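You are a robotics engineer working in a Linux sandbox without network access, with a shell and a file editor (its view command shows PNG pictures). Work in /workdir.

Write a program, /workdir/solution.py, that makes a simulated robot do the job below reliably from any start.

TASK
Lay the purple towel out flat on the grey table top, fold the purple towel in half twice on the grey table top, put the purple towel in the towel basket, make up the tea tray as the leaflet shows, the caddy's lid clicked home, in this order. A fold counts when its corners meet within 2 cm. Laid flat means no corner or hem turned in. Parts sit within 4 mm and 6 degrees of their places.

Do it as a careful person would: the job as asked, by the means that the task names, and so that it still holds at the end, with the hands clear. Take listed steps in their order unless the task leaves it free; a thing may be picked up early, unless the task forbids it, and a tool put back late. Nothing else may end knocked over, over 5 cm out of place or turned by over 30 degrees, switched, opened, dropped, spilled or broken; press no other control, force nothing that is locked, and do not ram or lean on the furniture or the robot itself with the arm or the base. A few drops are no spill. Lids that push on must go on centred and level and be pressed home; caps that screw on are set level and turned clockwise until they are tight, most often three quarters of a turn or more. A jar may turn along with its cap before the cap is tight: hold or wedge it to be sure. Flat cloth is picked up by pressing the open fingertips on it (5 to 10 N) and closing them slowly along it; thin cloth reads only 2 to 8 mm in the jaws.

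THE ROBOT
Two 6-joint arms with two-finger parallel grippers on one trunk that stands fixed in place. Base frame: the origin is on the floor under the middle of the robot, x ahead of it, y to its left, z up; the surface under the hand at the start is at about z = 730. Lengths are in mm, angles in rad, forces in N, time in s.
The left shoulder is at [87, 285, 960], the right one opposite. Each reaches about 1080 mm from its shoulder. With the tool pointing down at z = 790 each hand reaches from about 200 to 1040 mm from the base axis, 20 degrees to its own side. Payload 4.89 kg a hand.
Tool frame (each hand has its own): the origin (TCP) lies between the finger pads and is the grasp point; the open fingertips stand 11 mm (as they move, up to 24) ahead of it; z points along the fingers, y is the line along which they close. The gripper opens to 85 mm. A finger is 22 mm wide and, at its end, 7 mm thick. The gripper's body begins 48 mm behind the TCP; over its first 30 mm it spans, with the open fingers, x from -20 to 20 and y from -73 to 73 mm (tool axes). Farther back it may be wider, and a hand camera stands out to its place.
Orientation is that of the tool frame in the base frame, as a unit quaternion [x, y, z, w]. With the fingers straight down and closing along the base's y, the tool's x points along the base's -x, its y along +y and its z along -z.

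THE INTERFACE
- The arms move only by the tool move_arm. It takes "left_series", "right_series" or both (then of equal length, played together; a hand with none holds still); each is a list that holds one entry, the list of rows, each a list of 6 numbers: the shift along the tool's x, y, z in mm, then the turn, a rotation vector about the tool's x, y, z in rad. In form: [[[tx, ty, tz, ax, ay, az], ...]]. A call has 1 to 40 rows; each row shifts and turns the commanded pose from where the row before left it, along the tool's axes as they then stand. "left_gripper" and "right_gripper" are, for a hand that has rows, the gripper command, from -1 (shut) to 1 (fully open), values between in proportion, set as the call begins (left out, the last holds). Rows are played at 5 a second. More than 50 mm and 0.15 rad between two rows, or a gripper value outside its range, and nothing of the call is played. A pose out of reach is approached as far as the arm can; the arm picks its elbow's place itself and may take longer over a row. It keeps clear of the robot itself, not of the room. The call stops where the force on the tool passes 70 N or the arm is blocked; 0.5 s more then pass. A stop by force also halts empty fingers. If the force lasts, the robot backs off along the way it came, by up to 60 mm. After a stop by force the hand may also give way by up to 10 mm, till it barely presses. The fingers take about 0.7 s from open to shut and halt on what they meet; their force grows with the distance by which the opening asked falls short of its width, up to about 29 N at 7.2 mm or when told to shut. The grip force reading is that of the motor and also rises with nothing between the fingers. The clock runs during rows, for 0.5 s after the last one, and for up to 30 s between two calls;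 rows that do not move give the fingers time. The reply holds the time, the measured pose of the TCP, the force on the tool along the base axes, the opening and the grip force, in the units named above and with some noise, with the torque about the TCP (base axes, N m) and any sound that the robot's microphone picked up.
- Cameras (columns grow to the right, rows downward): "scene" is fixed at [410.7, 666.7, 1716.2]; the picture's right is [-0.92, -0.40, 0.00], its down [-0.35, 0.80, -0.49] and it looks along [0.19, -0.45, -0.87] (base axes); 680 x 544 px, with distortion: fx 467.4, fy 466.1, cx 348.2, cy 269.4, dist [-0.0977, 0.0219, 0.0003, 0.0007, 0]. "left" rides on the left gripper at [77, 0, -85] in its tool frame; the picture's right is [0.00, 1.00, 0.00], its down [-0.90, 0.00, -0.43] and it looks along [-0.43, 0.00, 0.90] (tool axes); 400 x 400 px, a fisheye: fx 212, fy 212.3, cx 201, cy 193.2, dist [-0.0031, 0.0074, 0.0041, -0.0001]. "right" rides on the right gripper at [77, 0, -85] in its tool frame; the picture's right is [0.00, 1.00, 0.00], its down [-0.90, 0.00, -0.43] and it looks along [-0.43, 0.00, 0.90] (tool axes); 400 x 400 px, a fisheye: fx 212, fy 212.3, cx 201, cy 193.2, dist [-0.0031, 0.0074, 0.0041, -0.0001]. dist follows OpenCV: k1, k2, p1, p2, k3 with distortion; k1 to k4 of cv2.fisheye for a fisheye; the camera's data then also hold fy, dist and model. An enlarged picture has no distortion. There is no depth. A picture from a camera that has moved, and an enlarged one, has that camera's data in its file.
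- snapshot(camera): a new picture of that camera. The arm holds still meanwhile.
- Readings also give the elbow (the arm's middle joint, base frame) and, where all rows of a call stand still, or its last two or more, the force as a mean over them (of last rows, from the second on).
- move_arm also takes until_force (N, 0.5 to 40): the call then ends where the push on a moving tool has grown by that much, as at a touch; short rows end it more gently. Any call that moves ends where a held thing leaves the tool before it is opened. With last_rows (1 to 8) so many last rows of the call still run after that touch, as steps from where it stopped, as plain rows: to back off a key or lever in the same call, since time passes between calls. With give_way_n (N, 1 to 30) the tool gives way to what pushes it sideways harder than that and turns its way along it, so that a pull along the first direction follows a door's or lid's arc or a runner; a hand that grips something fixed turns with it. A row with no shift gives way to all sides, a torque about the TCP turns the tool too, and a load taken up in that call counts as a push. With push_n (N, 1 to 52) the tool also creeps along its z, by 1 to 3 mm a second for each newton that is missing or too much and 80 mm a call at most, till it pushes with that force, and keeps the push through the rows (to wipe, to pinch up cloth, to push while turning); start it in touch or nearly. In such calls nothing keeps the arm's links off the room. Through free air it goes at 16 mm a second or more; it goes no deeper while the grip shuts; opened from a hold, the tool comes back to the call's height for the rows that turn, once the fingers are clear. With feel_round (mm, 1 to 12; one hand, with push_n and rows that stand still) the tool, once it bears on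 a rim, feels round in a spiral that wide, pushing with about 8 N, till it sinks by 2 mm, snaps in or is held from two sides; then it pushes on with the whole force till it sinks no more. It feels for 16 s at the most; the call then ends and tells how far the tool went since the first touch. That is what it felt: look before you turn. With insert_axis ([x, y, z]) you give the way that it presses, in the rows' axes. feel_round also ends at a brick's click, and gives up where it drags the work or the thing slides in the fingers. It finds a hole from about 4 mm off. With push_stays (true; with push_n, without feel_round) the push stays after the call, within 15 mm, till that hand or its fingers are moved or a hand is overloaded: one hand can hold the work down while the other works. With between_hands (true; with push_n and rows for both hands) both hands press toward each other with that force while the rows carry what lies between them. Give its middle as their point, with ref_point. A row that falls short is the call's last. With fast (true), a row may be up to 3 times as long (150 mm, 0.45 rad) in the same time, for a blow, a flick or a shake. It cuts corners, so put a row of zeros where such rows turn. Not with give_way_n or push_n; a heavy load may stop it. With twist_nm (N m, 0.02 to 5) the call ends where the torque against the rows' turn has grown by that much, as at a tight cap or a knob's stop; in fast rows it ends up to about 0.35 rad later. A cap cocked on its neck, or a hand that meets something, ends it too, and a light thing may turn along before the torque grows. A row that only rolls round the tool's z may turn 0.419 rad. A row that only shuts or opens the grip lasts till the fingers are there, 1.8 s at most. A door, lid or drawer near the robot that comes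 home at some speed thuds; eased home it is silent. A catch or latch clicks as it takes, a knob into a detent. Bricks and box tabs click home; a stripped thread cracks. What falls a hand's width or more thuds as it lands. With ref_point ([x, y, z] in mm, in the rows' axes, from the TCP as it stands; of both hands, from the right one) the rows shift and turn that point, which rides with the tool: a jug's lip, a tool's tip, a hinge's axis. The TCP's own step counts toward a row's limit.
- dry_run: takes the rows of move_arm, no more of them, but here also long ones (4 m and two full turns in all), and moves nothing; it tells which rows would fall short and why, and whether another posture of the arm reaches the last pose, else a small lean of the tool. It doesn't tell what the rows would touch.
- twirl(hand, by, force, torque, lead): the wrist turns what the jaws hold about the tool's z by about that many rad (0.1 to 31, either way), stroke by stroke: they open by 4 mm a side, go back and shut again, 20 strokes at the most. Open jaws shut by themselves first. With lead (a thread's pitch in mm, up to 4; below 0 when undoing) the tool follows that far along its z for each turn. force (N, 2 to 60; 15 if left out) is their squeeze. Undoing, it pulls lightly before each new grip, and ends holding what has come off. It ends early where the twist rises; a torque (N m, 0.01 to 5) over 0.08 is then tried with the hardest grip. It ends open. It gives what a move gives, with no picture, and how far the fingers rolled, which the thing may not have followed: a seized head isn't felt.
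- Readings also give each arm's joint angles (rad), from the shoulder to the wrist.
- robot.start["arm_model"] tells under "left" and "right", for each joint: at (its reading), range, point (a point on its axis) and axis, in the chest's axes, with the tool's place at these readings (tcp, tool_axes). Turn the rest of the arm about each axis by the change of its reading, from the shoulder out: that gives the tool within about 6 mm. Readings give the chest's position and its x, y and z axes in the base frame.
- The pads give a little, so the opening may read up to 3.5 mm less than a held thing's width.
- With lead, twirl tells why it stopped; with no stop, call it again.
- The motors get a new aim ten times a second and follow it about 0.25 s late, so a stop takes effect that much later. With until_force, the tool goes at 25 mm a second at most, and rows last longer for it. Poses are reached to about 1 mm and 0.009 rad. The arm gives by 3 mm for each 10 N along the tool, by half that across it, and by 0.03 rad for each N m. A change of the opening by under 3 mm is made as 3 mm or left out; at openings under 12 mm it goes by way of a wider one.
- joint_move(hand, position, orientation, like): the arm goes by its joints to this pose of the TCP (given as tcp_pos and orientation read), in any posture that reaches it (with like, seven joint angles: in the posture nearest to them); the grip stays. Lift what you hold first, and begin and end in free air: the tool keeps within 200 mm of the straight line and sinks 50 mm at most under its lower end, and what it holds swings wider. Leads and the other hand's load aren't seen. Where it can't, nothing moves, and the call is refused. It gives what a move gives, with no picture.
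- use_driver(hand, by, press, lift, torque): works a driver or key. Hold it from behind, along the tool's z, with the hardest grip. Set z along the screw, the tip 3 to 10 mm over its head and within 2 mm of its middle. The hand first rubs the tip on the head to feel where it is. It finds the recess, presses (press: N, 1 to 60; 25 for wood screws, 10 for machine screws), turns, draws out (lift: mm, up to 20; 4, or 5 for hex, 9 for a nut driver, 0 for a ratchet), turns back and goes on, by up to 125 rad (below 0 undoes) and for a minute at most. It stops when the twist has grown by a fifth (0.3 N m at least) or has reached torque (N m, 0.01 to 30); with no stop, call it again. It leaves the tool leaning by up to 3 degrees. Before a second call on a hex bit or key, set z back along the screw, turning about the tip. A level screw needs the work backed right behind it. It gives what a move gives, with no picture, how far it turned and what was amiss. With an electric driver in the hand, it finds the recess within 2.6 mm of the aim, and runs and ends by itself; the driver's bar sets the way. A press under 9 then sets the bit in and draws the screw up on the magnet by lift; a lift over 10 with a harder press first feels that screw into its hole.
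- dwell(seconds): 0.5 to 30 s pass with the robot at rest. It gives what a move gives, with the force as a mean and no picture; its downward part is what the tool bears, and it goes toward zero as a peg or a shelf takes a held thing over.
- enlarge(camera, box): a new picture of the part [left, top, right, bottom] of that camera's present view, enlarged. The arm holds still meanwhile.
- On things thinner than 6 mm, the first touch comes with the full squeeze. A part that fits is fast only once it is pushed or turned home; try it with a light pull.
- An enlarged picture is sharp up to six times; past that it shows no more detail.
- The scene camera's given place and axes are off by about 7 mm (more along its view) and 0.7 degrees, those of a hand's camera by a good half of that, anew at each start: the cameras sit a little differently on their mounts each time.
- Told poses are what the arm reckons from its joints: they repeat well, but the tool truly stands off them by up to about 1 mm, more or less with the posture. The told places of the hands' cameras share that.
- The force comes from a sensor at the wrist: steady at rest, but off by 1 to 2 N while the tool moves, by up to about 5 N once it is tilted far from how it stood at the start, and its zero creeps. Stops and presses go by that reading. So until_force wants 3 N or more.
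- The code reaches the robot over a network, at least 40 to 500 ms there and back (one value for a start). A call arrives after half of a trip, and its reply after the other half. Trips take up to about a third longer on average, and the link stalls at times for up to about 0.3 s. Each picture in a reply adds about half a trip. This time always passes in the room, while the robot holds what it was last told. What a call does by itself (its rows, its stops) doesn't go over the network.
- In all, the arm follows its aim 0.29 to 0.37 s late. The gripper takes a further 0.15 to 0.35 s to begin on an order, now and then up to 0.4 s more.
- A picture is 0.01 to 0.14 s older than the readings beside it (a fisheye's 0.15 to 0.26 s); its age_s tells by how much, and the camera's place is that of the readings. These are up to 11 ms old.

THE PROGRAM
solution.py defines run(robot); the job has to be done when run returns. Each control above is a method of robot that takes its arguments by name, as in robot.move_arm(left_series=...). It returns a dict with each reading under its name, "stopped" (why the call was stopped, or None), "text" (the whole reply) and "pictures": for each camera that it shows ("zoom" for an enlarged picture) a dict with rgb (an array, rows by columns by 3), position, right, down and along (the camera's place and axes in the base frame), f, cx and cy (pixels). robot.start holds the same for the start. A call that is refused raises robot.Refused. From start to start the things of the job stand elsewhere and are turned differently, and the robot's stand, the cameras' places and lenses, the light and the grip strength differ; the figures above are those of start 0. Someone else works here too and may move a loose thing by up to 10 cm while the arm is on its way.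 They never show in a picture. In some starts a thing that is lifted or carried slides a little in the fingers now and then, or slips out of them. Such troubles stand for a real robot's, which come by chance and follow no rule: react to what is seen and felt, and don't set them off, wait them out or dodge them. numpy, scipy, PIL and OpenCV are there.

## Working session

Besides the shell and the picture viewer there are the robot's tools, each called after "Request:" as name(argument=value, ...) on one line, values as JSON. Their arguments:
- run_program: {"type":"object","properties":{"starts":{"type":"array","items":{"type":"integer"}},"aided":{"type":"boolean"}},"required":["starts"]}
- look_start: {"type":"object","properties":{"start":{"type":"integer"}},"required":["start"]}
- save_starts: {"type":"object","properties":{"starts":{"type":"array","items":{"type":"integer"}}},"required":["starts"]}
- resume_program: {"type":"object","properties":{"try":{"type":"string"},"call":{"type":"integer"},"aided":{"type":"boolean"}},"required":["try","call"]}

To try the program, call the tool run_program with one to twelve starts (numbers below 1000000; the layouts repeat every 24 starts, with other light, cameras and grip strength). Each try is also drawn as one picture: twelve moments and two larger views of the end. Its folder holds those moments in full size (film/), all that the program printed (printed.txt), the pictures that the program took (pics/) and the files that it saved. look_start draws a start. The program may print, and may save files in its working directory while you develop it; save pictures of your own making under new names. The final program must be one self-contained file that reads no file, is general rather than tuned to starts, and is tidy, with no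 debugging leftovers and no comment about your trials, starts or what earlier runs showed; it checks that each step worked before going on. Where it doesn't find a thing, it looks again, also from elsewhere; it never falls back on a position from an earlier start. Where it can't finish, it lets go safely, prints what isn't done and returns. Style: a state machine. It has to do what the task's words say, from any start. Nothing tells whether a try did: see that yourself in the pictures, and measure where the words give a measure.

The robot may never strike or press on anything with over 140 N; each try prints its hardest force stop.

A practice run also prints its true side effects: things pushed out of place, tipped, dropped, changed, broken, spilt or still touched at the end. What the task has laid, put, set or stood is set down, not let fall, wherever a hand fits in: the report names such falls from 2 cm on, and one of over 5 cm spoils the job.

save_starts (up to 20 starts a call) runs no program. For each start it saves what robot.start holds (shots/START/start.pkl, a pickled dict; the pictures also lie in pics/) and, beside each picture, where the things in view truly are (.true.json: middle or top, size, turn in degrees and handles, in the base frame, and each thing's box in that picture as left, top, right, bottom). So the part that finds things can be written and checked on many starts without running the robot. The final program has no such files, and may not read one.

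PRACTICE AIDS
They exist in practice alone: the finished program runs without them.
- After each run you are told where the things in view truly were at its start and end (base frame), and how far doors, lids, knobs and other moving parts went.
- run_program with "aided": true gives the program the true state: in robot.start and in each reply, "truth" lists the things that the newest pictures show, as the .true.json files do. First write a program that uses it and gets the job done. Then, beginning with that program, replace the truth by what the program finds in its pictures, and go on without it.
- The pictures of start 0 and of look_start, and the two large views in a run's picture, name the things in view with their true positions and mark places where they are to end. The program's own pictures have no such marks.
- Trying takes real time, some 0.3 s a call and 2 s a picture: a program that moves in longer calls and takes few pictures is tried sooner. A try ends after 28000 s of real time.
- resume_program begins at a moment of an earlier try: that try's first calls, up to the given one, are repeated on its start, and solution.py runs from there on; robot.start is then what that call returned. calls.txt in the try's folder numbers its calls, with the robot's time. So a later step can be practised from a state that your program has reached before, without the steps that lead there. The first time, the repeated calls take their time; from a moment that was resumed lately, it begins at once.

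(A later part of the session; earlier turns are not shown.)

Request:
run_program(starts=[120,121,122,123,124,125,127,128,136,141,142,143], aided=true)

```text
start 120: the program ran to its end; ended at 1133 s after 541 calls; force stops 0; side effects: none; picture: runs/060_start120/film.png
truly, at the start (base frame, mm): purple towel middle [640.0, 118.0, 750.0], its own corners [[547.0, 155.0, 733.0], [594.0, 54.0, 733.0], [617.0, -7.0, 737.0], [751.0, 234.0, 737.0]], 33% lying open; grey table top top [808.0, 120.0, 730.0], turned -90.0 degrees; chaki basket top [744.0, -138.0, 734.0], turned -80.0 degrees; lacquer tea tray middle [549.0, 460.0, 740.0], turned -88.0 degrees; clay teapot middle [832.0, 549.0, 762.0], turned -153.0 degrees; tea strainer middle [750.0, 355.0, 749.0], turned 81.0 degrees; clay teapot lid middle [857.0, 325.0, 744.0], turned 142.0 degrees; copper caddy middle [562.0, -104.0, 762.0], turned 134.0 degrees; inner caddy lid middle [529.0, -214.0, 739.0], turned -130.0 degrees; celadon cup middle [875.0, 202.0, 758.0], turned 117.0 degrees; celadon cup middle [608.0, 270.0, 758.0], turned -65.0 degrees; wrapped sweet middle [497.0, 12.0, 738.0], turned -25.0 degrees; outer caddy lid middle [499.0, -420.0, 745.0], turned -76.0 degrees; towel basket middle [744.0, -138.0, 744.0], turned -80.0 degrees
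truly, at the end (base frame, mm): purple towel middle [753.0, -138.0, 747.0], its own corners [[672.0, -86.0, 737.0], [658.0, -90.0, 761.0], [659.0, -75.0, 746.0], [669.0, -78.0, 740.0]], 27% lying open; grey table top top [808.0, 120.0, 730.0], turned -90.0 degrees; chaki basket top [744.0, -138.0, 734.0], turned -80.0 degrees; lacquer tea tray middle [571.0, 491.0, 740.0], turned -58.0 degrees; clay teapot middle [542.0, 537.0, 770.0], turned -56.0 degrees; tea strainer middle [567.0, 540.0, 781.0], turned 129.0 degrees; clay teapot lid middle [567.0, 540.0, 807.0], turned -169.0 degrees; copper caddy middle [642.0, 458.0, 770.0], turned -156.0 degrees; inner caddy lid middle [643.0, 459.0, 805.0], turned -40.0 degrees; celadon cup middle [585.0, 405.0, 766.0], turned 117.0 degrees; celadon cup middle [536.0, 452.0, 766.0], turned 3.0 degrees; wrapped sweet middle [487.0, 511.0, 746.0], turned -55.0 degrees; outer caddy lid middle [642.0, 458.0, 804.0], turned 24.0 degrees
Planning anew: the sweet sits too far off its place.
Trouble in 'assemble': the sweet is not properly between the fingers.
Trouble in 'assemble': the sweet was not found.
Trouble in 'assemble': the sweet was not found.
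Trouble in 'assemble': the sweet cannot be reached.
Trouble in 'assemble': the sweet cannot be reached.
Giving up: too many tries at 'survey'.
Not done: sweet.

start 121: the program ran to its end; ended at 1114 s after 498 calls; force stops 0; side effects: none; picture: runs/060_start121/film.png
truly, at the start (base frame, mm): purple towel middle [680.0, -80.0, 749.0], its own corners [[588.0, -34.0, 733.0], [633.0, -139.0, 733.0], [658.0, -202.0, 738.0], [801.0, 30.0, 738.0]], 34% lying open; grey table top top [858.0, -80.0, 730.0], turned -90.0 degrees; chaki basket top [764.0, -460.0, 734.0], turned -91.0 degrees; lacquer tea tray middle [635.0, 355.0, 740.0], turned -172.0 degrees; clay teapot middle [926.0, 285.0, 762.0], turned 130.0 degrees; tea strainer middle [738.0, 75.0, 749.0], turned -173.0 degrees; clay teapot lid middle [863.0, 0.0, 744.0], turned 35.0 degrees; copper caddy middle [607.0, -211.0, 762.0], turned 167.0 degrees; inner caddy lid middle [725.0, -278.0, 739.0], turned -132.0 degrees; celadon cup middle [649.0, 92.0, 758.0], turned -55.0 degrees; celadon cup middle [551.0, -82.0, 758.0], turned 67.0 degrees; wrapped sweet middle [816.0, -175.0, 738.0], turned -12.0 degrees; outer caddy lid middle [561.0, -444.0, 745.0], turned -115.0 degrees; towel basket middle [764.0, -460.0, 744.0], turned -91.0 degrees
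truly, at the end (base frame, mm): purple towel middle [770.0, -466.0, 749.0], its own corners [[707.0, -528.0, 737.0], [688.0, -535.0, 748.0], [685.0, -535.0, 737.0], [695.0, -523.0, 738.0]], 26% lying open; grey table top top [858.0, -80.0, 730.0], turned -90.0 degrees; chaki basket top [764.0, -460.0, 734.0], turned -91.0 degrees; lacquer tea tray middle [635.0, 355.0, 740.0], turned -172.0 degrees; clay teapot middle [689.0, 363.0, 770.0], turned -169.0 degrees; tea strainer middle [682.0, 339.0, 781.0], turned -141.0 degrees; clay teapot lid middle [682.0, 339.0, 807.0], turned 40.0 degrees; copper caddy middle [576.0, 305.0, 770.0], turned 167.0 degrees; inner caddy lid middle [576.0, 305.0, 805.0], turned -79.0 degrees; celadon cup middle [613.0, 403.0, 766.0], turned -34.0 degrees; celadon cup middle [551.0, 379.0, 766.0], turned 79.0 degrees; wrapped sweet middle [688.0, 424.0, 746.0], turned -172.0 degrees; outer caddy lid middle [576.0, 305.0, 804.0], turned -52.0 degrees
Trouble in 'make_room': the teapot is not where it was.
Trouble in 'make_room': stopped in row 27 (left hand): the held thing left the tool; the commanded pose is now the measured one.
The job is done.

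start 122: the program ran to its end; ended at 726 s after 323 calls; force stops 0; side effects: none; picture: runs/060_start122/film.png
truly, at the start (base frame, mm): purple towel middle [653.0, -30.0, 751.0], its own corners [[558.0, 7.0, 736.0], [610.0, -97.0, 733.0], [636.0, -155.0, 738.0], [763.0, 86.0, 739.0]], 31% lying open; grey table top top [808.0, -80.0, 730.0], turned -90.0 degrees; chaki basket top [713.0, -440.0, 734.0], turned -77.0 degrees; lacquer tea tray middle [568.0, 216.0, 740.0], turned -77.0 degrees; clay teapot middle [835.0, 325.0, 762.0], turned 38.0 degrees; tea strainer middle [742.0, 176.0, 749.0], turned -90.0 degrees; clay teapot lid middle [878.0, 175.0, 744.0], turned -175.0 degrees; copper caddy middle [514.0, -300.0, 762.0], turned 29.0 degrees; inner caddy lid middle [501.0, -606.0, 739.0], turned 164.0 degrees; celadon cup middle [830.0, -12.0, 758.0], turned -121.0 degrees; celadon cup middle [548.0, -204.0, 758.0], turned 43.0 degrees; wrapped sweet middle [886.0, -197.0, 738.0], turned 127.0 degrees; outer caddy lid middle [471.0, -508.0, 745.0], turned -155.0 degrees; towel basket middle [713.0, -440.0, 744.0], turned -77.0 degrees
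truly, at the end (base frame, mm): purple towel middle [713.0, -448.0, 748.0], its own corners [[632.0, -399.0, 737.0], [624.0, -393.0, 760.0], [624.0, -381.0, 739.0], [628.0, -394.0, 740.0]], 26% lying open; grey table top top [808.0, -80.0, 730.0], turned -90.0 degrees; chaki basket top [713.0, -440.0, 734.0], turned -77.0 degrees; lacquer tea tray middle [568.0, 216.0, 740.0], turned -77.0 degrees; clay teapot middle [556.0, 268.0, 770.0], turned -75.0 degrees; tea strainer middle [578.0, 263.0, 781.0], turned -101.0 degrees; clay teapot lid middle [686.0, 184.0, 754.0], turned -162.0 degrees; copper caddy middle [699.0, 388.0, 762.0], turned 80.0 degrees; inner caddy lid middle [501.0, -606.0, 739.0], turned 164.0 degrees; celadon cup middle [718.0, 268.0, 758.0], turned -111.0 degrees; celadon cup middle [499.0, 407.0, 758.0], turned 103.0 degrees; wrapped sweet middle [886.0, -197.0, 738.0], turned 127.0 degrees; outer caddy lid middle [471.0, -508.0, 745.0], turned -155.0 degrees; towel basket middle [713.0, -440.0, 744.0], turned -77.0 degrees
Trouble in 'assemble': stopped in row 16 (left hand): the held thing left the tool; the commanded pose is now the measured one.
Trouble in 'assemble': the teapot lid is not where it was.
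Trouble in 'assemble': the teapot lid is not where it was.
Trouble in 'assemble': the teapot lid is not where it was.
Trouble in 'assemble': the teapot lid is not where it was.
Giving up: too many tries at 'survey'.
Not done: teapot lid, caddy, inner lid, outer lid, cup, cup, sweet.

start 123: the program ran to its end; ended at 1444 s after 808 calls; force stops 0; side effects: none; picture: runs/060_start123/film.png
truly, at the start (base frame, mm): purple towel middle [730.0, 70.0, 749.0], its own corners [[638.0, 116.0, 733.0], [683.0, 11.0, 733.0], [708.0, -52.0, 738.0], [851.0, 180.0, 738.0]], 34% lying open; grey table top top [908.0, 70.0, 730.0], turned -90.0 degrees; chaki basket top [800.0, -264.0, 734.0], turned -101.0 degrees; lacquer tea tray middle [662.0, 348.0, 740.0], turned -86.0 degrees; clay teapot middle [867.0, 432.0, 762.0], turned 80.0 degrees; tea strainer middle [815.0, 268.0, 749.0], turned -4.0 degrees; clay teapot lid middle [914.0, 292.0, 744.0], turned 158.0 degrees; copper caddy middle [580.0, 45.0, 762.0], turned -122.0 degrees; inner caddy lid middle [687.0, -526.0, 739.0], turned -52.0 degrees; celadon cup middle [928.0, 49.0, 758.0], turned 124.0 degrees; celadon cup middle [905.0, 168.0, 758.0], turned -113.0 degrees; wrapped sweet middle [936.0, -92.0, 738.0], turned -151.0 degrees; outer caddy lid middle [595.0, -249.0, 745.0], turned 26.0 degrees; towel basket middle [800.0, -264.0, 744.0], turned -101.0 degrees
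truly, at the end (base frame, mm): purple towel middle [743.0, 40.0, 736.0], its own corners [[857.0, 194.0, 775.0], [833.0, -99.0, 738.0], [616.0, -129.0, 733.0], [704.0, 107.0, 733.0]], 73% lying open; grey table top top [908.0, 70.0, 730.0], turned -90.0 degrees; chaki basket top [800.0, -264.0, 734.0], turned -101.0 degrees; lacquer tea tray middle [662.0, 346.0, 740.0], turned -86.0 degrees; clay teapot middle [659.0, 401.0, 770.0], turned -87.0 degrees; tea strainer middle [682.0, 393.0, 781.0], turned 35.0 degrees; clay teapot lid middle [682.0, 393.0, 807.0], turned 168.0 degrees; copper caddy middle [709.0, 282.0, 770.0], turned -92.0 degrees; inner caddy lid middle [687.0, -526.0, 739.0], turned -52.0 degrees; celadon cup middle [683.0, 560.0, 758.0], turned 164.0 degrees; celadon cup middle [801.0, 561.0, 758.0], turned -86.0 degrees; wrapped sweet middle [743.0, 661.0, 738.0], turned 158.0 degrees; outer caddy lid middle [602.0, -199.0, 745.0], turned 32.0 degrees; towel basket middle [800.0, -264.0, 744.0], turned -101.0 degrees
Trouble in 'make_room': the caddy is not where it was.
Planning anew: the teapot sits too far off its place.
Traceback (most recent call last):
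  File "solution.py", line 2158, in dev_run
    try: job.run(*([at] if at else []))
         ~~~~~~~^^^^^^^^^^^^^^^^^^^^^^^
  File "solution.py", line 1859, in run
    STATE(self, state)
    ~~~~~^^^^^^^^^^^^^
  File "solution.py", line 2128, in STATE
    if spy.n-spy.n0>TUNE('calls',750): raise RuntimeError('dev call limit')
                                       ^^^^^^^^^^^^^^^^^^^^^^^^^^^^^^^^^^^^
RuntimeError: dev call limit

start 124: the program ran to its end; ended at 1540 s after 801 calls; force stops 0; side effects: none; picture: runs/060_start124/film.png
truly, at the start (base frame, mm): purple towel middle [727.0, 30.0, 750.0], its own corners [[628.0, 75.0, 738.0], [678.0, -32.0, 733.0], [704.0, -94.0, 738.0], [837.0, 146.0, 739.0]], 31% lying open; grey table top top [908.0, 20.0, 730.0], turned -90.0 degrees; chaki basket top [882.0, -326.0, 734.0], turned -91.0 degrees; lacquer tea tray middle [665.0, 364.0, 740.0], turned -99.0 degrees; clay teapot middle [925.0, 502.0, 762.0], turned 129.0 degrees; tea strainer middle [861.0, 266.0, 749.0], turned -153.0 degrees; clay teapot lid middle [979.0, 253.0, 744.0], turned -86.0 degrees; copper caddy middle [621.0, -169.0, 762.0], turned -172.0 degrees; inner caddy lid middle [704.0, -169.0, 739.0], turned 53.0 degrees; celadon cup middle [958.0, 116.0, 758.0], turned 9.0 degrees; celadon cup middle [748.0, 158.0, 758.0], turned 132.0 degrees; wrapped sweet middle [931.0, -117.0, 738.0], turned -109.0 degrees; outer caddy lid middle [656.0, -343.0, 745.0], turned 53.0 degrees; towel basket middle [882.0, -326.0, 744.0], turned -91.0 degrees
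truly, at the end (base frame, mm): purple towel middle [731.0, -10.0, 736.0], its own corners [[818.0, 134.0, 737.0], [827.0, -158.0, 754.0], [597.0, -166.0, 733.0], [591.0, 150.0, 734.0]], 79% lying open; grey table top top [908.0, 20.0, 730.0], turned -90.0 degrees; chaki basket top [882.0, -326.0, 734.0], turned -91.0 degrees; lacquer tea tray middle [667.0, 366.0, 740.0], turned -100.0 degrees; clay teapot middle [677.0, 420.0, 770.0], turned -97.0 degrees; tea strainer middle [698.0, 409.0, 781.0], turned -127.0 degrees; clay teapot lid middle [712.0, 351.0, 767.0], turned -29.0 degrees; copper caddy middle [834.0, 629.0, 762.0], turned -122.0 degrees; inner caddy lid middle [593.0, -271.0, 739.0], turned 43.0 degrees; celadon cup middle [772.0, 549.0, 758.0], turned 40.0 degrees; celadon cup middle [831.0, 369.0, 758.0], turned -178.0 degrees; wrapped sweet middle [655.0, 587.0, 738.0], turned -79.0 degrees; outer caddy lid middle [656.0, -343.0, 745.0], turned 53.0 degrees; towel basket middle [882.0, -326.0, 744.0], turned -91.0 degrees
Planning anew: the teapot lid does not go into its place.
Planning anew: the teapot lid sits too far off its place.
Planning anew: the teapot lid does not go into its place.
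Planning anew: the teapot lid sits too far off its place.
Planning anew: the teapot lid does not go into its place.
Planning anew: the teapot lid sits too far off its place.
Planning anew: the teapot lid sits too far off its place.
Planning anew: the teapot lid sits too far off its place.
Planning anew: the teapot lid sits too far off its place.
Planning anew: the teapot lid sits too far off its place.
Planning anew: the teapot lid sits too far off its place.
Planning anew: the teapot lid sits too far off its place.
Planning anew: the teapot lid sits too far off its place.
Planning anew: the teapot lid sits too far off its place.
Trouble in 'assemble': stopped in row 7 (left hand): the held thing left the tool; the commanded pose is now the measured one.
Trouble in 'assemble': the teapot lid was not found.
Traceback (most recent call last):
  File "solution.py", line 2158, in dev_run
    try: job.run(*([at] if at else []))
         ~~~~~~~^^^^^^^^^^^^^^^^^^^^^^^
  File "solution.py", line 1859, in run
    STATE(self, state)
    ~~~~~^^^^^^^^^^^^^
  File "solution.py", line 2128, in STATE
    if spy.n-spy.n0>TUNE('calls',750): raise RuntimeError('dev call limit')
                                       ^^^^^^^^^^^^^^^^^^^^^^^^^^^^^^^^^^^^
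RuntimeError: dev call limit

start 125: the program ran to its end; ended at 1201 s after 548 calls; force stops 0; side effects: none; picture: runs/060_start125/film.png
truly, at the start (base frame, mm): purple towel middle [680.0, 120.0, 749.0], its own corners [[588.0, 166.0, 733.0], [633.0, 61.0, 733.0], [658.0, -2.0, 738.0], [801.0, 230.0, 738.0]], 34% lying open; grey table top top [858.0, 120.0, 730.0], turned -90.0 degrees; chaki basket top [638.0, -170.0, 734.0], turned -66.0 degrees; lacquer tea tray middle [612.0, 374.0, 740.0], turned -92.0 degrees; clay teapot middle [859.0, 638.0, 762.0], turned 64.0 degrees; tea strainer middle [826.0, 364.0, 749.0], turned -171.0 degrees; clay teapot lid middle [963.0, 334.0, 744.0], turned -67.0 degrees; copper caddy middle [529.0, 126.0, 762.0], turned 177.0 degrees; inner caddy lid middle [655.0, -427.0, 739.0], turned -49.0 degrees; celadon cup middle [859.0, 188.0, 758.0], turned -134.0 degrees; celadon cup middle [827.0, -37.0, 758.0], turned -90.0 degrees; wrapped sweet middle [934.0, -19.0, 738.0], turned -120.0 degrees; outer caddy lid middle [529.0, -366.0, 745.0], turned 4.0 degrees; towel basket middle [638.0, -170.0, 744.0], turned -66.0 degrees
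truly, at the end (base frame, mm): purple towel middle [638.0, -177.0, 747.0], its own corners [[552.0, -143.0, 737.0], [539.0, -143.0, 762.0], [535.0, -134.0, 743.0], [544.0, -139.0, 740.0]], 26% lying open; grey table top top [858.0, 120.0, 730.0], turned -90.0 degrees; chaki basket top [638.0, -170.0, 734.0], turned -66.0 degrees; lacquer tea tray middle [610.0, 376.0, 740.0], turned -91.0 degrees; clay teapot middle [613.0, 432.0, 770.0], turned -92.0 degrees; tea strainer middle [634.0, 421.0, 781.0], turned -136.0 degrees; clay teapot lid middle [635.0, 421.0, 807.0], turned -57.0 degrees; copper caddy middle [651.0, 310.0, 770.0], turned -162.0 degrees; inner caddy lid middle [652.0, 311.0, 805.0], turned 31.0 degrees; celadon cup middle [560.0, 362.0, 766.0], turned -100.0 degrees; celadon cup middle [574.0, 297.0, 766.0], turned -143.0 degrees; wrapped sweet middle [551.0, 440.0, 746.0], turned -91.0 degrees; outer caddy lid middle [651.0, 310.0, 804.0], turned 82.0 degrees; towel basket middle [638.0, -170.0, 744.0], turned -66.0 degrees
Trouble in 'assemble': stopped in row 20 (left hand): the held thing left the tool; the commanded pose is now the measured one.
Trouble in 'assemble': stopped in row 2 (left hand): the held thing left the tool; the commanded pose is now the measured one.
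The job is done.

start 127: the program ran to its end; ended at 1067 s after 465 calls; force stops 0; side effects: none; picture: runs/060_start127/film.png
truly, at the start (base frame, mm): purple towel middle [725.0, -16.0, 751.0], its own corners [[630.0, 29.0, 735.0], [676.0, -78.0, 733.0], [692.0, -132.0, 733.0], [847.0, 85.0, 738.0]], 35% lying open; grey table top top [908.0, -80.0, 730.0], turned -90.0 degrees; chaki basket top [898.0, -437.0, 734.0], turned -94.0 degrees; lacquer tea tray middle [657.0, 296.0, 740.0], turned -93.0 degrees; clay teapot middle [991.0, 361.0, 762.0], turned -144.0 degrees; tea strainer middle [844.0, 234.0, 749.0], turned -160.0 degrees; clay teapot lid middle [922.0, -6.0, 744.0], turned 21.0 degrees; copper caddy middle [690.0, -417.0, 762.0], turned -128.0 degrees; inner caddy lid middle [719.0, -273.0, 739.0], turned 11.0 degrees; celadon cup middle [960.0, -103.0, 758.0], turned 55.0 degrees; celadon cup middle [804.0, 102.0, 758.0], turned 168.0 degrees; wrapped sweet middle [846.0, -214.0, 738.0], turned 0.0 degrees; outer caddy lid middle [683.0, -626.0, 745.0], turned -118.0 degrees; towel basket middle [898.0, -437.0, 744.0], turned -94.0 degrees
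truly, at the end (base frame, mm): purple towel middle [635.0, -79.0, 728.0], its own corners [[514.0, 15.0, 638.0], [538.0, -271.0, 737.0], [833.0, -176.0, 734.0], [726.0, 117.0, 733.0]], 89% lying open; grey table top top [908.0, -80.0, 730.0], turned -90.0 degrees; chaki basket top [898.0, -437.0, 734.0], turned -94.0 degrees; lacquer tea tray middle [656.0, 297.0, 740.0], turned -93.0 degrees; clay teapot middle [660.0, 352.0, 770.0], turned -92.0 degrees; tea strainer middle [681.0, 341.0, 781.0], turned -135.0 degrees; clay teapot lid middle [681.0, 342.0, 807.0], turned 38.0 degrees; copper caddy middle [691.0, -418.0, 762.0], turned -128.0 degrees; inner caddy lid middle [596.0, 496.0, 739.0], turned 85.0 degrees; celadon cup middle [1033.0, 91.0, 755.0], turned -92.0 degrees; celadon cup middle [832.0, 355.0, 758.0], turned -111.0 degrees; wrapped sweet middle [716.0, 515.0, 738.0], turned 0.0 degrees; outer caddy lid middle [683.0, -626.0, 745.0], turned -118.0 degrees
Trouble in 'make_room': stopped in row 2 (left hand): the held thing left the tool; the commanded pose is now the measured one.
Trouble in 'spread': stopped in row 15 (left hand): the held thing left the tool; the commanded pose is now the measured one.
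Trouble in 'spread': stopped in row 4 (left hand): the held thing left the tool; the commanded pose is now the measured one.
Trouble in 'assemble': the spot for a part is no longer free.
Trouble in 'assemble': the spot for a part is no longer free.
Giving up: too many tries at 'survey'.
Not done: caddy, inner lid, outer lid, cup, cup, sweet.

start 128: the program ran to its end; ended at 1581 s after 811 calls; force stops 0; side effects: none; picture: runs/060_start128/film.png
truly, at the start (base frame, mm): purple towel middle [730.0, 20.0, 749.0], its own corners [[638.0, 66.0, 733.0], [683.0, -39.0, 733.0], [708.0, -102.0, 738.0], [851.0, 130.0, 738.0]], 34% lying open; grey table top top [908.0, 20.0, 730.0], turned -90.0 degrees; chaki basket top [809.0, -381.0, 734.0], turned 79.0 degrees; lacquer tea tray middle [712.0, 387.0, 740.0], turned -96.0 degrees; clay teapot middle [914.0, 480.0, 762.0], turned 64.0 degrees; tea strainer middle [637.0, 202.0, 749.0], turned -16.0 degrees; clay teapot lid middle [950.0, 179.0, 744.0], turned 106.0 degrees; copper caddy middle [647.0, -151.0, 762.0], turned 98.0 degrees; inner caddy lid middle [584.0, -251.0, 739.0], turned 47.0 degrees; celadon cup middle [846.0, -150.0, 758.0], turned -77.0 degrees; celadon cup middle [850.0, 197.0, 758.0], turned 43.0 degrees; wrapped sweet middle [973.0, -100.0, 738.0], turned -76.0 degrees; outer caddy lid middle [635.0, -414.0, 745.0], turned 83.0 degrees; towel basket middle [809.0, -381.0, 744.0], turned 79.0 degrees
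truly, at the end (base frame, mm): purple towel middle [813.0, -380.0, 747.0], its own corners [[732.0, -432.0, 737.0], [723.0, -430.0, 758.0], [719.0, -442.0, 745.0], [718.0, -427.0, 740.0]], 26% lying open; grey table top top [908.0, 20.0, 730.0], turned -90.0 degrees; chaki basket top [809.0, -381.0, 734.0], turned 79.0 degrees; lacquer tea tray middle [713.0, 386.0, 740.0], turned -96.0 degrees; clay teapot middle [719.0, 443.0, 770.0], turned -97.0 degrees; tea strainer middle [740.0, 432.0, 781.0], turned 23.0 degrees; clay teapot lid middle [740.0, 432.0, 807.0], turned -136.0 degrees; copper caddy middle [873.0, 315.0, 762.0], turned 128.0 degrees; inner caddy lid middle [589.0, 593.0, 739.0], turned 130.0 degrees; celadon cup middle [651.0, -306.0, 758.0], turned -97.0 degrees; celadon cup middle [935.0, 244.0, 758.0], turned 48.0 degrees; wrapped sweet middle [973.0, -100.0, 738.0], turned -76.0 degrees; outer caddy lid middle [635.0, -414.0, 745.0], turned 83.0 degrees; towel basket middle [809.0, -381.0, 744.0], turned 79.0 degrees
Planning anew: the teapot lid sits too far off its place.
Planning anew: the teapot lid sits too far off its place.
Planning anew: the teapot lid sits too far off its place.
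Planning anew: the teapot lid sits too far off its place.
Planning anew: the teapot lid sits too far off its place.
Planning anew: the teapot lid sits too far off its place.
Planning anew: the teapot lid sits too far off its place.
Planning anew: the teapot lid sits too far off its place.
Planning anew: the teapot lid sits too far off its place.
Planning anew: the teapot lid sits too far off its place.
Planning anew: the teapot lid sits too far off its place.
Planning anew: the teapot lid sits too far off its place.
Planning anew: the teapot lid sits too far off its place.
Planning anew: the teapot lid sits too far off its place.
Planning anew: the teapot lid sits too far off its place.
Planning anew: the teapot lid sits too far off its place.
Planning anew: the teapot lid sits too far off its place.
Planning anew: the teapot lid sits too far off its place.
Traceback (most recent call last):
  File "solution.py", line 2158, in dev_run
    try: job.run(*([at] if at else []))
         ~~~~~~~^^^^^^^^^^^^^^^^^^^^^^^
  File "solution.py", line 1859, in run
    STATE(self, state)
    ~~~~~^^^^^^^^^^^^^
  File "solution.py", line 2128, in STATE
    if spy.n-spy.n0>TUNE('calls',750): raise RuntimeError('dev call limit')
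                                       ^^^^^^^^^^^^^^^^^^^^^^^^^^^^^^^^^^^^
RuntimeError: dev call limit

start 136: the program ran to its end; ended at 957 s after 456 calls; force stops 0; side effects: none; picture: runs/060_start136/film.png
truly, at the start (base frame, mm): purple towel middle [730.0, 70.0, 749.0], its own corners [[638.0, 116.0, 733.0], [683.0, 11.0, 733.0], [708.0, -52.0, 738.0], [851.0, 180.0, 738.0]], 34% lying open; grey table top top [908.0, 70.0, 730.0], turned -90.0 degrees; chaki basket top [832.0, -266.0, 734.0], turned 176.0 degrees; lacquer tea tray middle [694.0, 457.0, 740.0], turned -103.0 degrees; clay teapot middle [991.0, 541.0, 762.0], turned 178.0 degrees; tea strainer middle [912.0, 262.0, 749.0], turned -177.0 degrees; clay teapot lid middle [1065.0, 277.0, 744.0], turned -20.0 degrees; copper caddy middle [659.0, -288.0, 762.0], turned -125.0 degrees; inner caddy lid middle [588.0, 97.0, 739.0], turned -56.0 degrees; celadon cup middle [906.0, 115.0, 758.0], turned -178.0 degrees; celadon cup middle [813.0, 251.0, 758.0], turned 174.0 degrees; wrapped sweet middle [954.0, 16.0, 738.0], turned -71.0 degrees; outer caddy lid middle [657.0, -427.0, 745.0], turned 70.0 degrees; towel basket middle [832.0, -266.0, 744.0], turned 176.0 degrees
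truly, at the end (base frame, mm): purple towel middle [753.0, 56.0, 735.0], its own corners [[848.0, 212.0, 753.0], [842.0, -94.0, 747.0], [622.0, -110.0, 733.0], [598.0, 205.0, 733.0]], 82% lying open; grey table top top [908.0, 70.0, 730.0], turned -90.0 degrees; chaki basket top [832.0, -266.0, 734.0], turned 176.0 degrees; lacquer tea tray middle [692.0, 458.0, 740.0], turned -102.0 degrees; clay teapot middle [704.0, 512.0, 770.0], turned -102.0 degrees; tea strainer middle [723.0, 498.0, 781.0], turned -157.0 degrees; clay teapot lid middle [723.0, 499.0, 807.0], turned 30.0 degrees; copper caddy middle [720.0, 384.0, 770.0], turned -74.0 degrees; inner caddy lid middle [597.0, -201.0, 739.0], turned -76.0 degrees; celadon cup middle [917.0, 298.0, 758.0], turned -168.0 degrees; celadon cup middle [858.0, 457.0, 758.0], turned -175.0 degrees; wrapped sweet middle [798.0, 657.0, 738.0], turned -71.0 degrees; outer caddy lid middle [657.0, -427.0, 745.0], turned 70.0 degrees
Trouble in 'make_room': the fingers met something on the way to the inner lid.
Trouble in 'assemble': the teapot is not where it was.
Trouble in 'assemble': the spot for a part is no longer free.
Trouble in 'assemble': the spot for a part is no longer free.
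Trouble in 'assemble': the fingers met something on the way to the inner lid.
Giving up: too many tries at 'survey'.
Not done: inner lid, outer lid, cup, cup, sweet.

start 141: the program ran to its end; ended at 972 s after 497 calls; force stops 0; side effects: none; picture: runs/060_start141/film.png
truly, at the start (base frame, mm): purple towel middle [676.0, 28.0, 748.0], its own corners [[593.0, 69.0, 733.0], [619.0, -22.0, 733.0], [629.0, -77.0, 735.0], [806.0, 113.0, 737.0]], 35% lying open; grey table top top [858.0, 20.0, 730.0], turned -90.0 degrees; chaki basket top [829.0, -357.0, 734.0], turned 19.0 degrees; lacquer tea tray middle [683.0, 387.0, 740.0], turned 84.0 degrees; clay teapot middle [873.0, 443.0, 762.0], turned 14.0 degrees; tea strainer middle [930.0, 99.0, 749.0], turned 135.0 degrees; clay teapot lid middle [830.0, 187.0, 744.0], turned -67.0 degrees; copper caddy middle [546.0, 11.0, 762.0], turned 92.0 degrees; inner caddy lid middle [575.0, -184.0, 739.0], turned -60.0 degrees; celadon cup middle [921.0, -136.0, 758.0], turned -60.0 degrees; celadon cup middle [607.0, 136.0, 758.0], turned 16.0 degrees; wrapped sweet middle [702.0, -166.0, 738.0], turned -95.0 degrees; outer caddy lid middle [635.0, -451.0, 745.0], turned 146.0 degrees
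truly, at the end (base frame, mm): purple towel middle [831.0, -352.0, 746.0], its own corners [[735.0, -319.0, 737.0], [733.0, -318.0, 764.0], [731.0, -312.0, 748.0], [736.0, -304.0, 745.0]], 26% lying open; chaki basket top [829.0, -357.0, 734.0], turned 19.0 degrees; lacquer tea tray middle [684.0, 386.0, 740.0], turned 85.0 degrees; clay teapot middle [677.0, 329.0, 770.0], turned 82.0 degrees; tea strainer middle [657.0, 341.0, 781.0], turned 173.0 degrees; clay teapot lid middle [658.0, 340.0, 807.0], turned -66.0 degrees; copper caddy middle [648.0, 455.0, 770.0], turned 121.0 degrees; inner caddy lid middle [648.0, 455.0, 805.0], turned 0.0 degrees; celadon cup middle [727.0, 462.0, 766.0], turned -71.0 degrees; celadon cup middle [735.0, 396.0, 766.0], turned 105.0 degrees; wrapped sweet middle [736.0, 318.0, 746.0], turned 85.0 degrees; outer caddy lid middle [648.0, 455.0, 804.0], turned -136.0 degrees
Planning anew: the outer lid does not go into its place.
The job is done.

start 142: the program ran to its end; ended at 1296 s after 542 calls; force stops 0; side effects: none; picture: runs/060_start142/film.png
truly, at the start (base frame, mm): purple towel middle [736.0, 167.0, 750.0], its own corners [[647.0, 222.0, 734.0], [686.0, 111.0, 733.0], [697.0, 49.0, 736.0], [868.0, 253.0, 738.0]], 35% lying open; grey table top top [908.0, 120.0, 730.0], turned -90.0 degrees; chaki basket top [864.0, -251.0, 734.0], turned -84.0 degrees; lacquer tea tray middle [645.0, 475.0, 740.0], turned 104.0 degrees; clay teapot middle [936.0, 499.0, 762.0], turned 110.0 degrees; tea strainer middle [957.0, 371.0, 749.0], turned -105.0 degrees; clay teapot lid middle [920.0, 169.0, 744.0], turned -36.0 degrees; copper caddy middle [616.0, -86.0, 762.0], turned 8.0 degrees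; inner caddy lid middle [723.0, -84.0, 739.0], turned 85.0 degrees; celadon cup middle [958.0, 74.0, 758.0], turned -173.0 degrees; celadon cup middle [800.0, 273.0, 758.0], turned -50.0 degrees; wrapped sweet middle [885.0, -45.0, 738.0], turned -7.0 degrees; outer caddy lid middle [650.0, -249.0, 745.0], turned -122.0 degrees
truly, at the end (base frame, mm): purple towel middle [867.0, -255.0, 747.0], its own corners [[804.0, -320.0, 737.0], [799.0, -335.0, 762.0], [789.0, -335.0, 744.0], [791.0, -320.0, 737.0]], 26% lying open; grey table top top [908.0, 120.0, 730.0], turned -90.0 degrees; chaki basket top [864.0, -251.0, 734.0], turned -84.0 degrees; lacquer tea tray middle [646.0, 474.0, 740.0], turned 104.0 degrees; clay teapot middle [659.0, 421.0, 770.0], turned 106.0 degrees; tea strainer middle [636.0, 426.0, 781.0], turned -125.0 degrees; clay teapot lid middle [636.0, 425.0, 807.0], turned -9.0 degrees; copper caddy middle [590.0, 528.0, 770.0], turned 85.0 degrees; inner caddy lid middle [590.0, 528.0, 805.0], turned 135.0 degrees; celadon cup middle [691.0, 500.0, 766.0], turned -102.0 degrees; celadon cup middle [661.0, 560.0, 766.0], turned 17.0 degrees; wrapped sweet middle [720.0, 429.0, 746.0], turned 104.0 degrees; outer caddy lid middle [590.0, 528.0, 804.0], turned -53.0 degrees
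Planning anew: the teapot does not go into its place.
Trouble in 'assemble': the caddy has slid in the fingers.
Planning anew: the sweet does not go into its place.
Trouble in 'assemble': the sweet is not where it was.
The job is done.

start 143: the program ran to its end; ended at 709 s after 271 calls; force stops 0; side effects: none; picture: runs/060_start143/film.png
truly, at the start (base frame, mm): purple towel middle [730.0, 120.0, 749.0], its own corners [[638.0, 166.0, 733.0], [683.0, 61.0, 733.0], [708.0, -2.0, 738.0], [851.0, 230.0, 738.0]], 34% lying open; grey table top top [908.0, 120.0, 730.0], turned -90.0 degrees; chaki basket top [855.0, -184.0, 734.0], turned 98.0 degrees; lacquer tea tray middle [663.0, 445.0, 740.0], turned -90.0 degrees; clay teapot middle [936.0, 548.0, 762.0], turned 32.0 degrees; tea strainer middle [706.0, 258.0, 749.0], turned 107.0 degrees; clay teapot lid middle [901.0, 372.0, 744.0], turned -30.0 degrees; copper caddy middle [599.0, -279.0, 762.0], turned 121.0 degrees; inner caddy lid middle [660.0, -73.0, 739.0], turned 6.0 degrees; celadon cup middle [979.0, 119.0, 758.0], turned 75.0 degrees; celadon cup middle [896.0, 17.0, 758.0], turned 102.0 degrees; wrapped sweet middle [890.0, 174.0, 738.0], turned 95.0 degrees; outer caddy lid middle [642.0, -162.0, 745.0], turned -13.0 degrees; towel basket middle [855.0, -184.0, 744.0], turned 98.0 degrees
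truly, at the end (base frame, mm): purple towel middle [730.0, 120.0, 749.0], its own corners [[638.0, 166.0, 733.0], [683.0, 61.0, 733.0], [708.0, -2.0, 738.0], [851.0, 230.0, 738.0]], 34% lying open; grey table top top [908.0, 120.0, 730.0], turned -90.0 degrees; chaki basket top [855.0, -184.0, 734.0], turned 98.0 degrees; lacquer tea tray middle [663.0, 445.0, 740.0], turned -90.0 degrees; clay teapot middle [936.0, 548.0, 762.0], turned 32.0 degrees; tea strainer middle [833.0, 468.0, 749.0], turned 116.0 degrees; clay teapot lid middle [901.0, 372.0, 744.0], turned -30.0 degrees; copper caddy middle [599.0, -279.0, 762.0], turned 121.0 degrees; inner caddy lid middle [654.0, 647.0, 739.0], turned 65.0 degrees; celadon cup middle [979.0, 119.0, 758.0], turned 75.0 degrees; celadon cup middle [889.0, 13.0, 755.0], turned 168.0 degrees; wrapped sweet middle [890.0, 174.0, 738.0], turned 95.0 degrees; outer caddy lid middle [642.0, -162.0, 745.0], turned -13.0 degrees
Trouble in 'make_room': stopped in row 8 (left hand): the held thing left the tool; the commanded pose is now the measured one.
Trouble in 'make_room': the sweet cannot be moved out of the way.
Trouble in 'make_room': the sweet cannot be moved out of the way.
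Trouble in 'make_room': the sweet cannot be moved out of the way.
Trouble in 'make_room': the sweet cannot be moved out of the way.
Giving up: too many tries at 'survey'.
Not done: the towel, teapot, strainer, teapot lid, caddy, inner lid, outer lid, cup, cup, sweet.
```

```bash
cd /workdir; python3 tmp/fs.py '060_*' | cut -c1-110 | grep -v turn_pad; for s in 123 124 127 136; do echo "== $s"; grep -h "pinched\|TOWEL\|zone\|tidy" runs/060_start$s/log.txt | cut -c1-190; done; grep -H "pinched" runs/060_*/log.txt | awk '{print substr($1,15,3),$4,$5}' | tr '\n' ';'
```

```text
60_start120 flat rot -2 sides [317. 314. 305. 311.]
      fold_first ok FL-NL [5. 5.] FR-NR [-5. 11.] max 12
      fold_second ok FL [5. 6.] FR [-10.  13.] NR [-5. -3.] spread 16 z [ 3.  7.  9. 31.]
      stow ok FL [-1.  8.] FR [-10.  14.] NR [-15.  -1.] spread 17 z [ 7. 10. 16. 31.]
60_start121 flat rot -2 sides [316. 315. 300. 310.]
      fold_first ok FL-NL [9. 8.] FR-NR [-5. 15.] max 16
      fold_second ok FL [ 8. 10.] FR [-2. 20.] NR [ 1. 13.] spread 20 z [ 3.  6.  9. 18.]
      stow ok FL [ 4. 12.] FR [-8. 22.] NR [-8. 19.] spread 23 z [ 7.  8.  7. 18.]
60_start122 flat rot 2 sides [318. 291. 303. 318.]
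      fold_first ok FL-NL [6. 1.] FR-NR [-3.  4.] max 6
      fold_second ok FL [3. 2.] FR [-1. 15.] NR [ 6. -1.] spread 17 z [ 3.  9. 15. 33.]
      stow ok FL [-3.  6.] FR [-4. 19.] NR [-6.  8.] spread 20 z [ 7. 10.  9. 30.]
60_start125 flat rot 2 sides [318. 297. 307. 316.]
      fold_first ok FL-NL [2. 6.] FR-NR [-9.  8.] max 12
      fold_second ok FL [1. 6.] FR [-7. 14.] NR [ 1. -1.] spread 17 z [ 3.  9. 16. 31.]
      stow ok FL [-6.  7.] FR [-12.  15.] NR [-12.   5.] spread 19 z [ 7. 10. 13. 32.]
60_start128 flat rot -3 sides [318. 312. 306. 311.]
      fold_first ok FL-NL [ 3. 10.] FR-NR [-19.  17.] max 25
      fold_second ok FL [ 3. 11.] FR [-10.   3.] NR [8. 1.] spread 18 z [ 3.  9. 16. 34.]
      stow ok FL [ 2. 15.] FR [-12.  11.] NR [0. 9.] spread 16 z [ 7. 10. 15. 28.]
60_start141 flat rot -5 sides [318. 311. 301. 306.]
      fold_first ok FL-NL [ 3. 11.] FR-NR [-7. 11.] max 13
      fold_second ok FL [ 3. 11.] FR [-5.  7.] NR [2. 0.] spread 12 z [ 3.  9. 16. 29.]
      stow ok FL [ 7. 13.] FR [-1.  8.] NR [-1.  2.] spread 15 z [ 7. 15. 18. 34.]
60_start142 flat rot -1 sides [317. 311. 306. 312.]
      fold_first ok FL-NL [11.  6.] FR-NR [-5. 11.] max 13
      fold_second ok FL [10.  7.] FR [-5. 12.] NR [ 0. -1.] spread 15 z [ 3.  8. 16. 29.]
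      stow ok FL [ 0. 13.] FR [-14.  16.] NR [-15.   6.] spread 21 z [ 7.  7. 14. 32.]
fold_first 7 mean [ 6.  7. -8. 11.] sd [3. 3. 5. 4.]
fold_second 7 mean [ 5.  8. -6. 12.  2.  1.] sd [3. 3. 3. 5. 4. 5.]
stow 7 mean [ 1. 11. -9. 15. -8.  7.] sd [4. 3. 5. 4. 6. 6.]
== 123
  * zone [734.  50.] 0.0
  * zone [734.  50.] 0.0
TOWEL folds 0 BAD spread 273 [[638, 116, 733], [683, 11, 733], [708, -52, 738], [851, 180, 738]] 0.34 788.0
  * pinched [6.0, 7.2]
  * tidy? 0 [[564.0, 213.0], [562.0, -105.0], [866.0, -104.0], [879.0, 192.0]] [317.9 304.2 296.6 315.9] [-1.1 -3.9 -2.  -6. ] 1.0 0.25
TOWEL folds 0 BAD spread 437 [[565, 212, 733], [566, -105, 733], [861, -110, 738], [878, 188, 735]] 0.96 751.0
  * pinched [4.0, 4.8]
  * tidy? 0 [[596.0, 198.0], [615.0, -120.0], [866.0, -101.0], [856.0, 195.0]] [317.6 251.  295.5 259.4] [-1.1 -3.1 -3.4 -2.3] 0.98 0.33
TOWEL folds 0 BAD spread 375 [[820, 190, 741], [825, -103, 738], [619, -120, 733], [599, 196, 738]] 0.76 762.0
  * pinched [6.8, 4.0]
  * tidy? 0 [[593.0, 188.0], [623.0, -127.0], [896.0, -107.0], [854.0, 200.0]] [316.2 274.2 310.5 261.2] [-3.4 -3.4 -2.3 -4.6] 0.98 0.28
TOWEL folds 0 BAD spread 399 [[596, 188, 733], [626, -126, 735], [864, -107, 738], [819, 197, 740]] 0.81 753.0
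  * pinched [4.4, 4.8]
TOWEL folds 0 BAD spread 403 [[857, 194, 775], [833, -99, 738], [616, -129, 733], [704, 107, 733]] 0.73 777.0
== 124
  * zone [725.  -6.] 0.0
TOWEL folds 0 BAD spread 274 [[628, 75, 738], [678, -32, 733], [704, -94, 738], [837, 146, 739]] 0.31 786.0
  * pinched [6.5, 6.8]
  * tidy? 0 [[560.0, 160.0], [548.0, -157.0], [844.0, -149.0], [878.0, 134.0]] [316.9 296.6 284.7 318.5] [-1.3 -3.3  0.8 -3.4] 1.02 0.25
TOWEL folds 0 BAD spread 436 [[561, 159, 733], [551, -158, 733], [852, -142, 733], [877, 131, 735]] 0.93 755.0
  * pinched [4.0, 4.3]
TOWEL folds 0 BAD spread 392 [[834, 141, 774], [831, -143, 738], [606, -178, 734], [582, 138, 733]] 0.79 774.0
  * pinched [4.8, 4.0]
  * tidy? 0 [[595.0, 157.0], [582.0, -162.0], [857.0, -146.0], [866.0, 138.0]] [319.  275.8 284.4 272. ] [-3.7 -3.6  1.2 -1.7] 0.95 0.38
TOWEL folds 0 BAD spread 394 [[599, 156, 733], [585, -160, 733], [835, -144, 739], [849, 133, 776]] 0.77 787.0
  * pinched [4.0, 4.8]
  * tidy? 0 [[586.0, 152.0], [594.0, -167.0], [857.0, -154.0], [853.0, 138.0]] [319.4 264.1 292.6 267.4] [-5.1 -3.9 -2.4 -1.8] 0.98 0.34
TOWEL folds 0 BAD spread 388 [[818, 134, 737], [827, -158, 754], [597, -166, 733], [591, 150, 734]] 0.79 774.0
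== 127
  * zone [726. -34.] 0.0
  * zone [726. -34.] 0.0
TOWEL folds 0 BAD spread 267 [[630, 29, 735], [676, -78, 733], [692, -132, 733], [847, 85, 738]] 0.35 792.0
  * pinched [3.1, 4.8]
  * zone [726. -34.] 0.0
  * tidy? 0 [[514.0, 57.0], [530.0, -266.0], [826.0, -182.0], [732.0, 118.0]] [323.5 307.7 314.4 226.4] [-6.6 -3.2 -9.7 -2.3] 0.99 0.34
TOWEL folds 0 BAD spread 431 [[514, 29, 640], [534, -266, 733], [819, -179, 733], [732, 117, 733]] 0.86 744.0
  * pinched [0.0, 4.8]
  * tidy? 0 [[512.0, 55.0], [523.0, -269.0], [824.0, -180.0], [721.0, 122.0]] [323.2 314.5 319.1 219.3] [-7.6 -4.8 -6.5 -3.6] 1.0 0.36
TOWEL folds 0 BAD spread 432 [[515, 22, 632], [523, -265, 734], [821, -178, 734], [719, 120, 733]] 0.87 739.0
  * zone [726. -34.] 0.0
  * tidy? 0 [[511.0, 48.0], [544.0, -276.0], [838.0, -168.0], [725.0, 119.0]] [325.8 313.5 308.9 225.7] [-8.7 -4.  -2.2 -2.8] 1.02 0.32
TOWEL folds 0 BAD spread 428 [[511, 15, 639], [547, -272, 735], [838, -167, 734], [726, 117, 733]] 0.89 738.0
  * pinched [0.0, 4.8]
  * tidy? 0 [[511.0, 48.0], [536.0, -274.0], [833.0, -176.0], [726.0, 119.0]] [322.7 313.1 314.3 226.4] [-8.9 -3.6 -2.5 -2.5] 1.02 0.32
TOWEL folds 0 BAD spread 431 [[514, 15, 638], [538, -271, 737], [833, -176, 734], [726, 117, 733]] 0.89 740.0
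== 136
  * zone [730.  58.] 0.0
  * zone [730.  58.] 0.0
TOWEL folds 0 BAD spread 273 [[638, 116, 733], [683, 11, 733], [708, -52, 738], [851, 180, 738]] 0.34 788.0
  * pinched [4.4, 5.2]
  * tidy? 0 [[563.0, 226.0], [547.0, -91.0], [856.0, -95.0], [877.0, 201.0]] [317.9 308.8 297.  315.4] [-1.6 -2.8 -4.2 -6.3] 1.02 0.2
TOWEL folds 0 BAD spread 436 [[562, 225, 733], [548, -93, 733], [855, -90, 733], [873, 198, 733]] 0.97 754.0
  * pinched [4.0, 4.4]
  * tidy? 0 [[592.0, 209.0], [616.0, -107.0], [861.0, -89.0], [856.0, 210.0]] [317.4 245.3 299.1 264. ] [-2.1 -4.1 -6.  -3.3] 0.97 0.31
TOWEL folds 0 BAD spread 378 [[828, 207, 736], [819, -82, 733], [620, -109, 733], [590, 208, 733]] 0.76 757.0
  * pinched [2.4, 4.0]
  * tidy? 0 [[585.0, 201.0], [605.0, -106.0], [859.0, -99.0], [854.0, 213.0]] [307.8 253.9 312.  268.9] [-3.1 -2.4 -2.4 -2.1] 0.99 0.28
TOWEL folds 0 BAD spread 386 [[825, 211, 737], [821, -98, 734], [605, -106, 733], [582, 197, 733]] 0.8 751.0
  * pinched [6.8, 9.2]
  * tidy? 0 [[598.0, 205.0], [620.0, -109.0], [884.0, -96.0], [877.0, 213.0]] [314.7 264.3 308.6 278.6] [-3.2 -2.6 -5.5 -1.7] 0.98 0.27
TOWEL folds 0 BAD spread 393 [[848, 212, 753], [842, -94, 747], [622, -110, 733], [598, 205, 733]] 0.82 755.0
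120 [4.5, 5.2];121 [4.4, 3.6];122 [6.4, 6.7];123 [6.0, 7.2];123 [4.0, 4.8];123 [6.8, 4.0];123 [4.4, 4.8];124 [6.5, 6.8];124 [4.0, 4.3];124 [4.8, 4.0];124 [4.0, 4.8];125 [4.5, 6.7];127 [3.1, 4.8];127 [0.0, 4.8];127 [0.0, 4.8];128 [4.4, 4.4];136 [4.4, 5.2];136 [4.0, 4.4];136 [2.4, 4.0];136 [6.8, 9.2];141 [4.9, 8.7];141 [4.2, 4.2];141 [5.3, 3.4];142 [4.3, 4.7];
```

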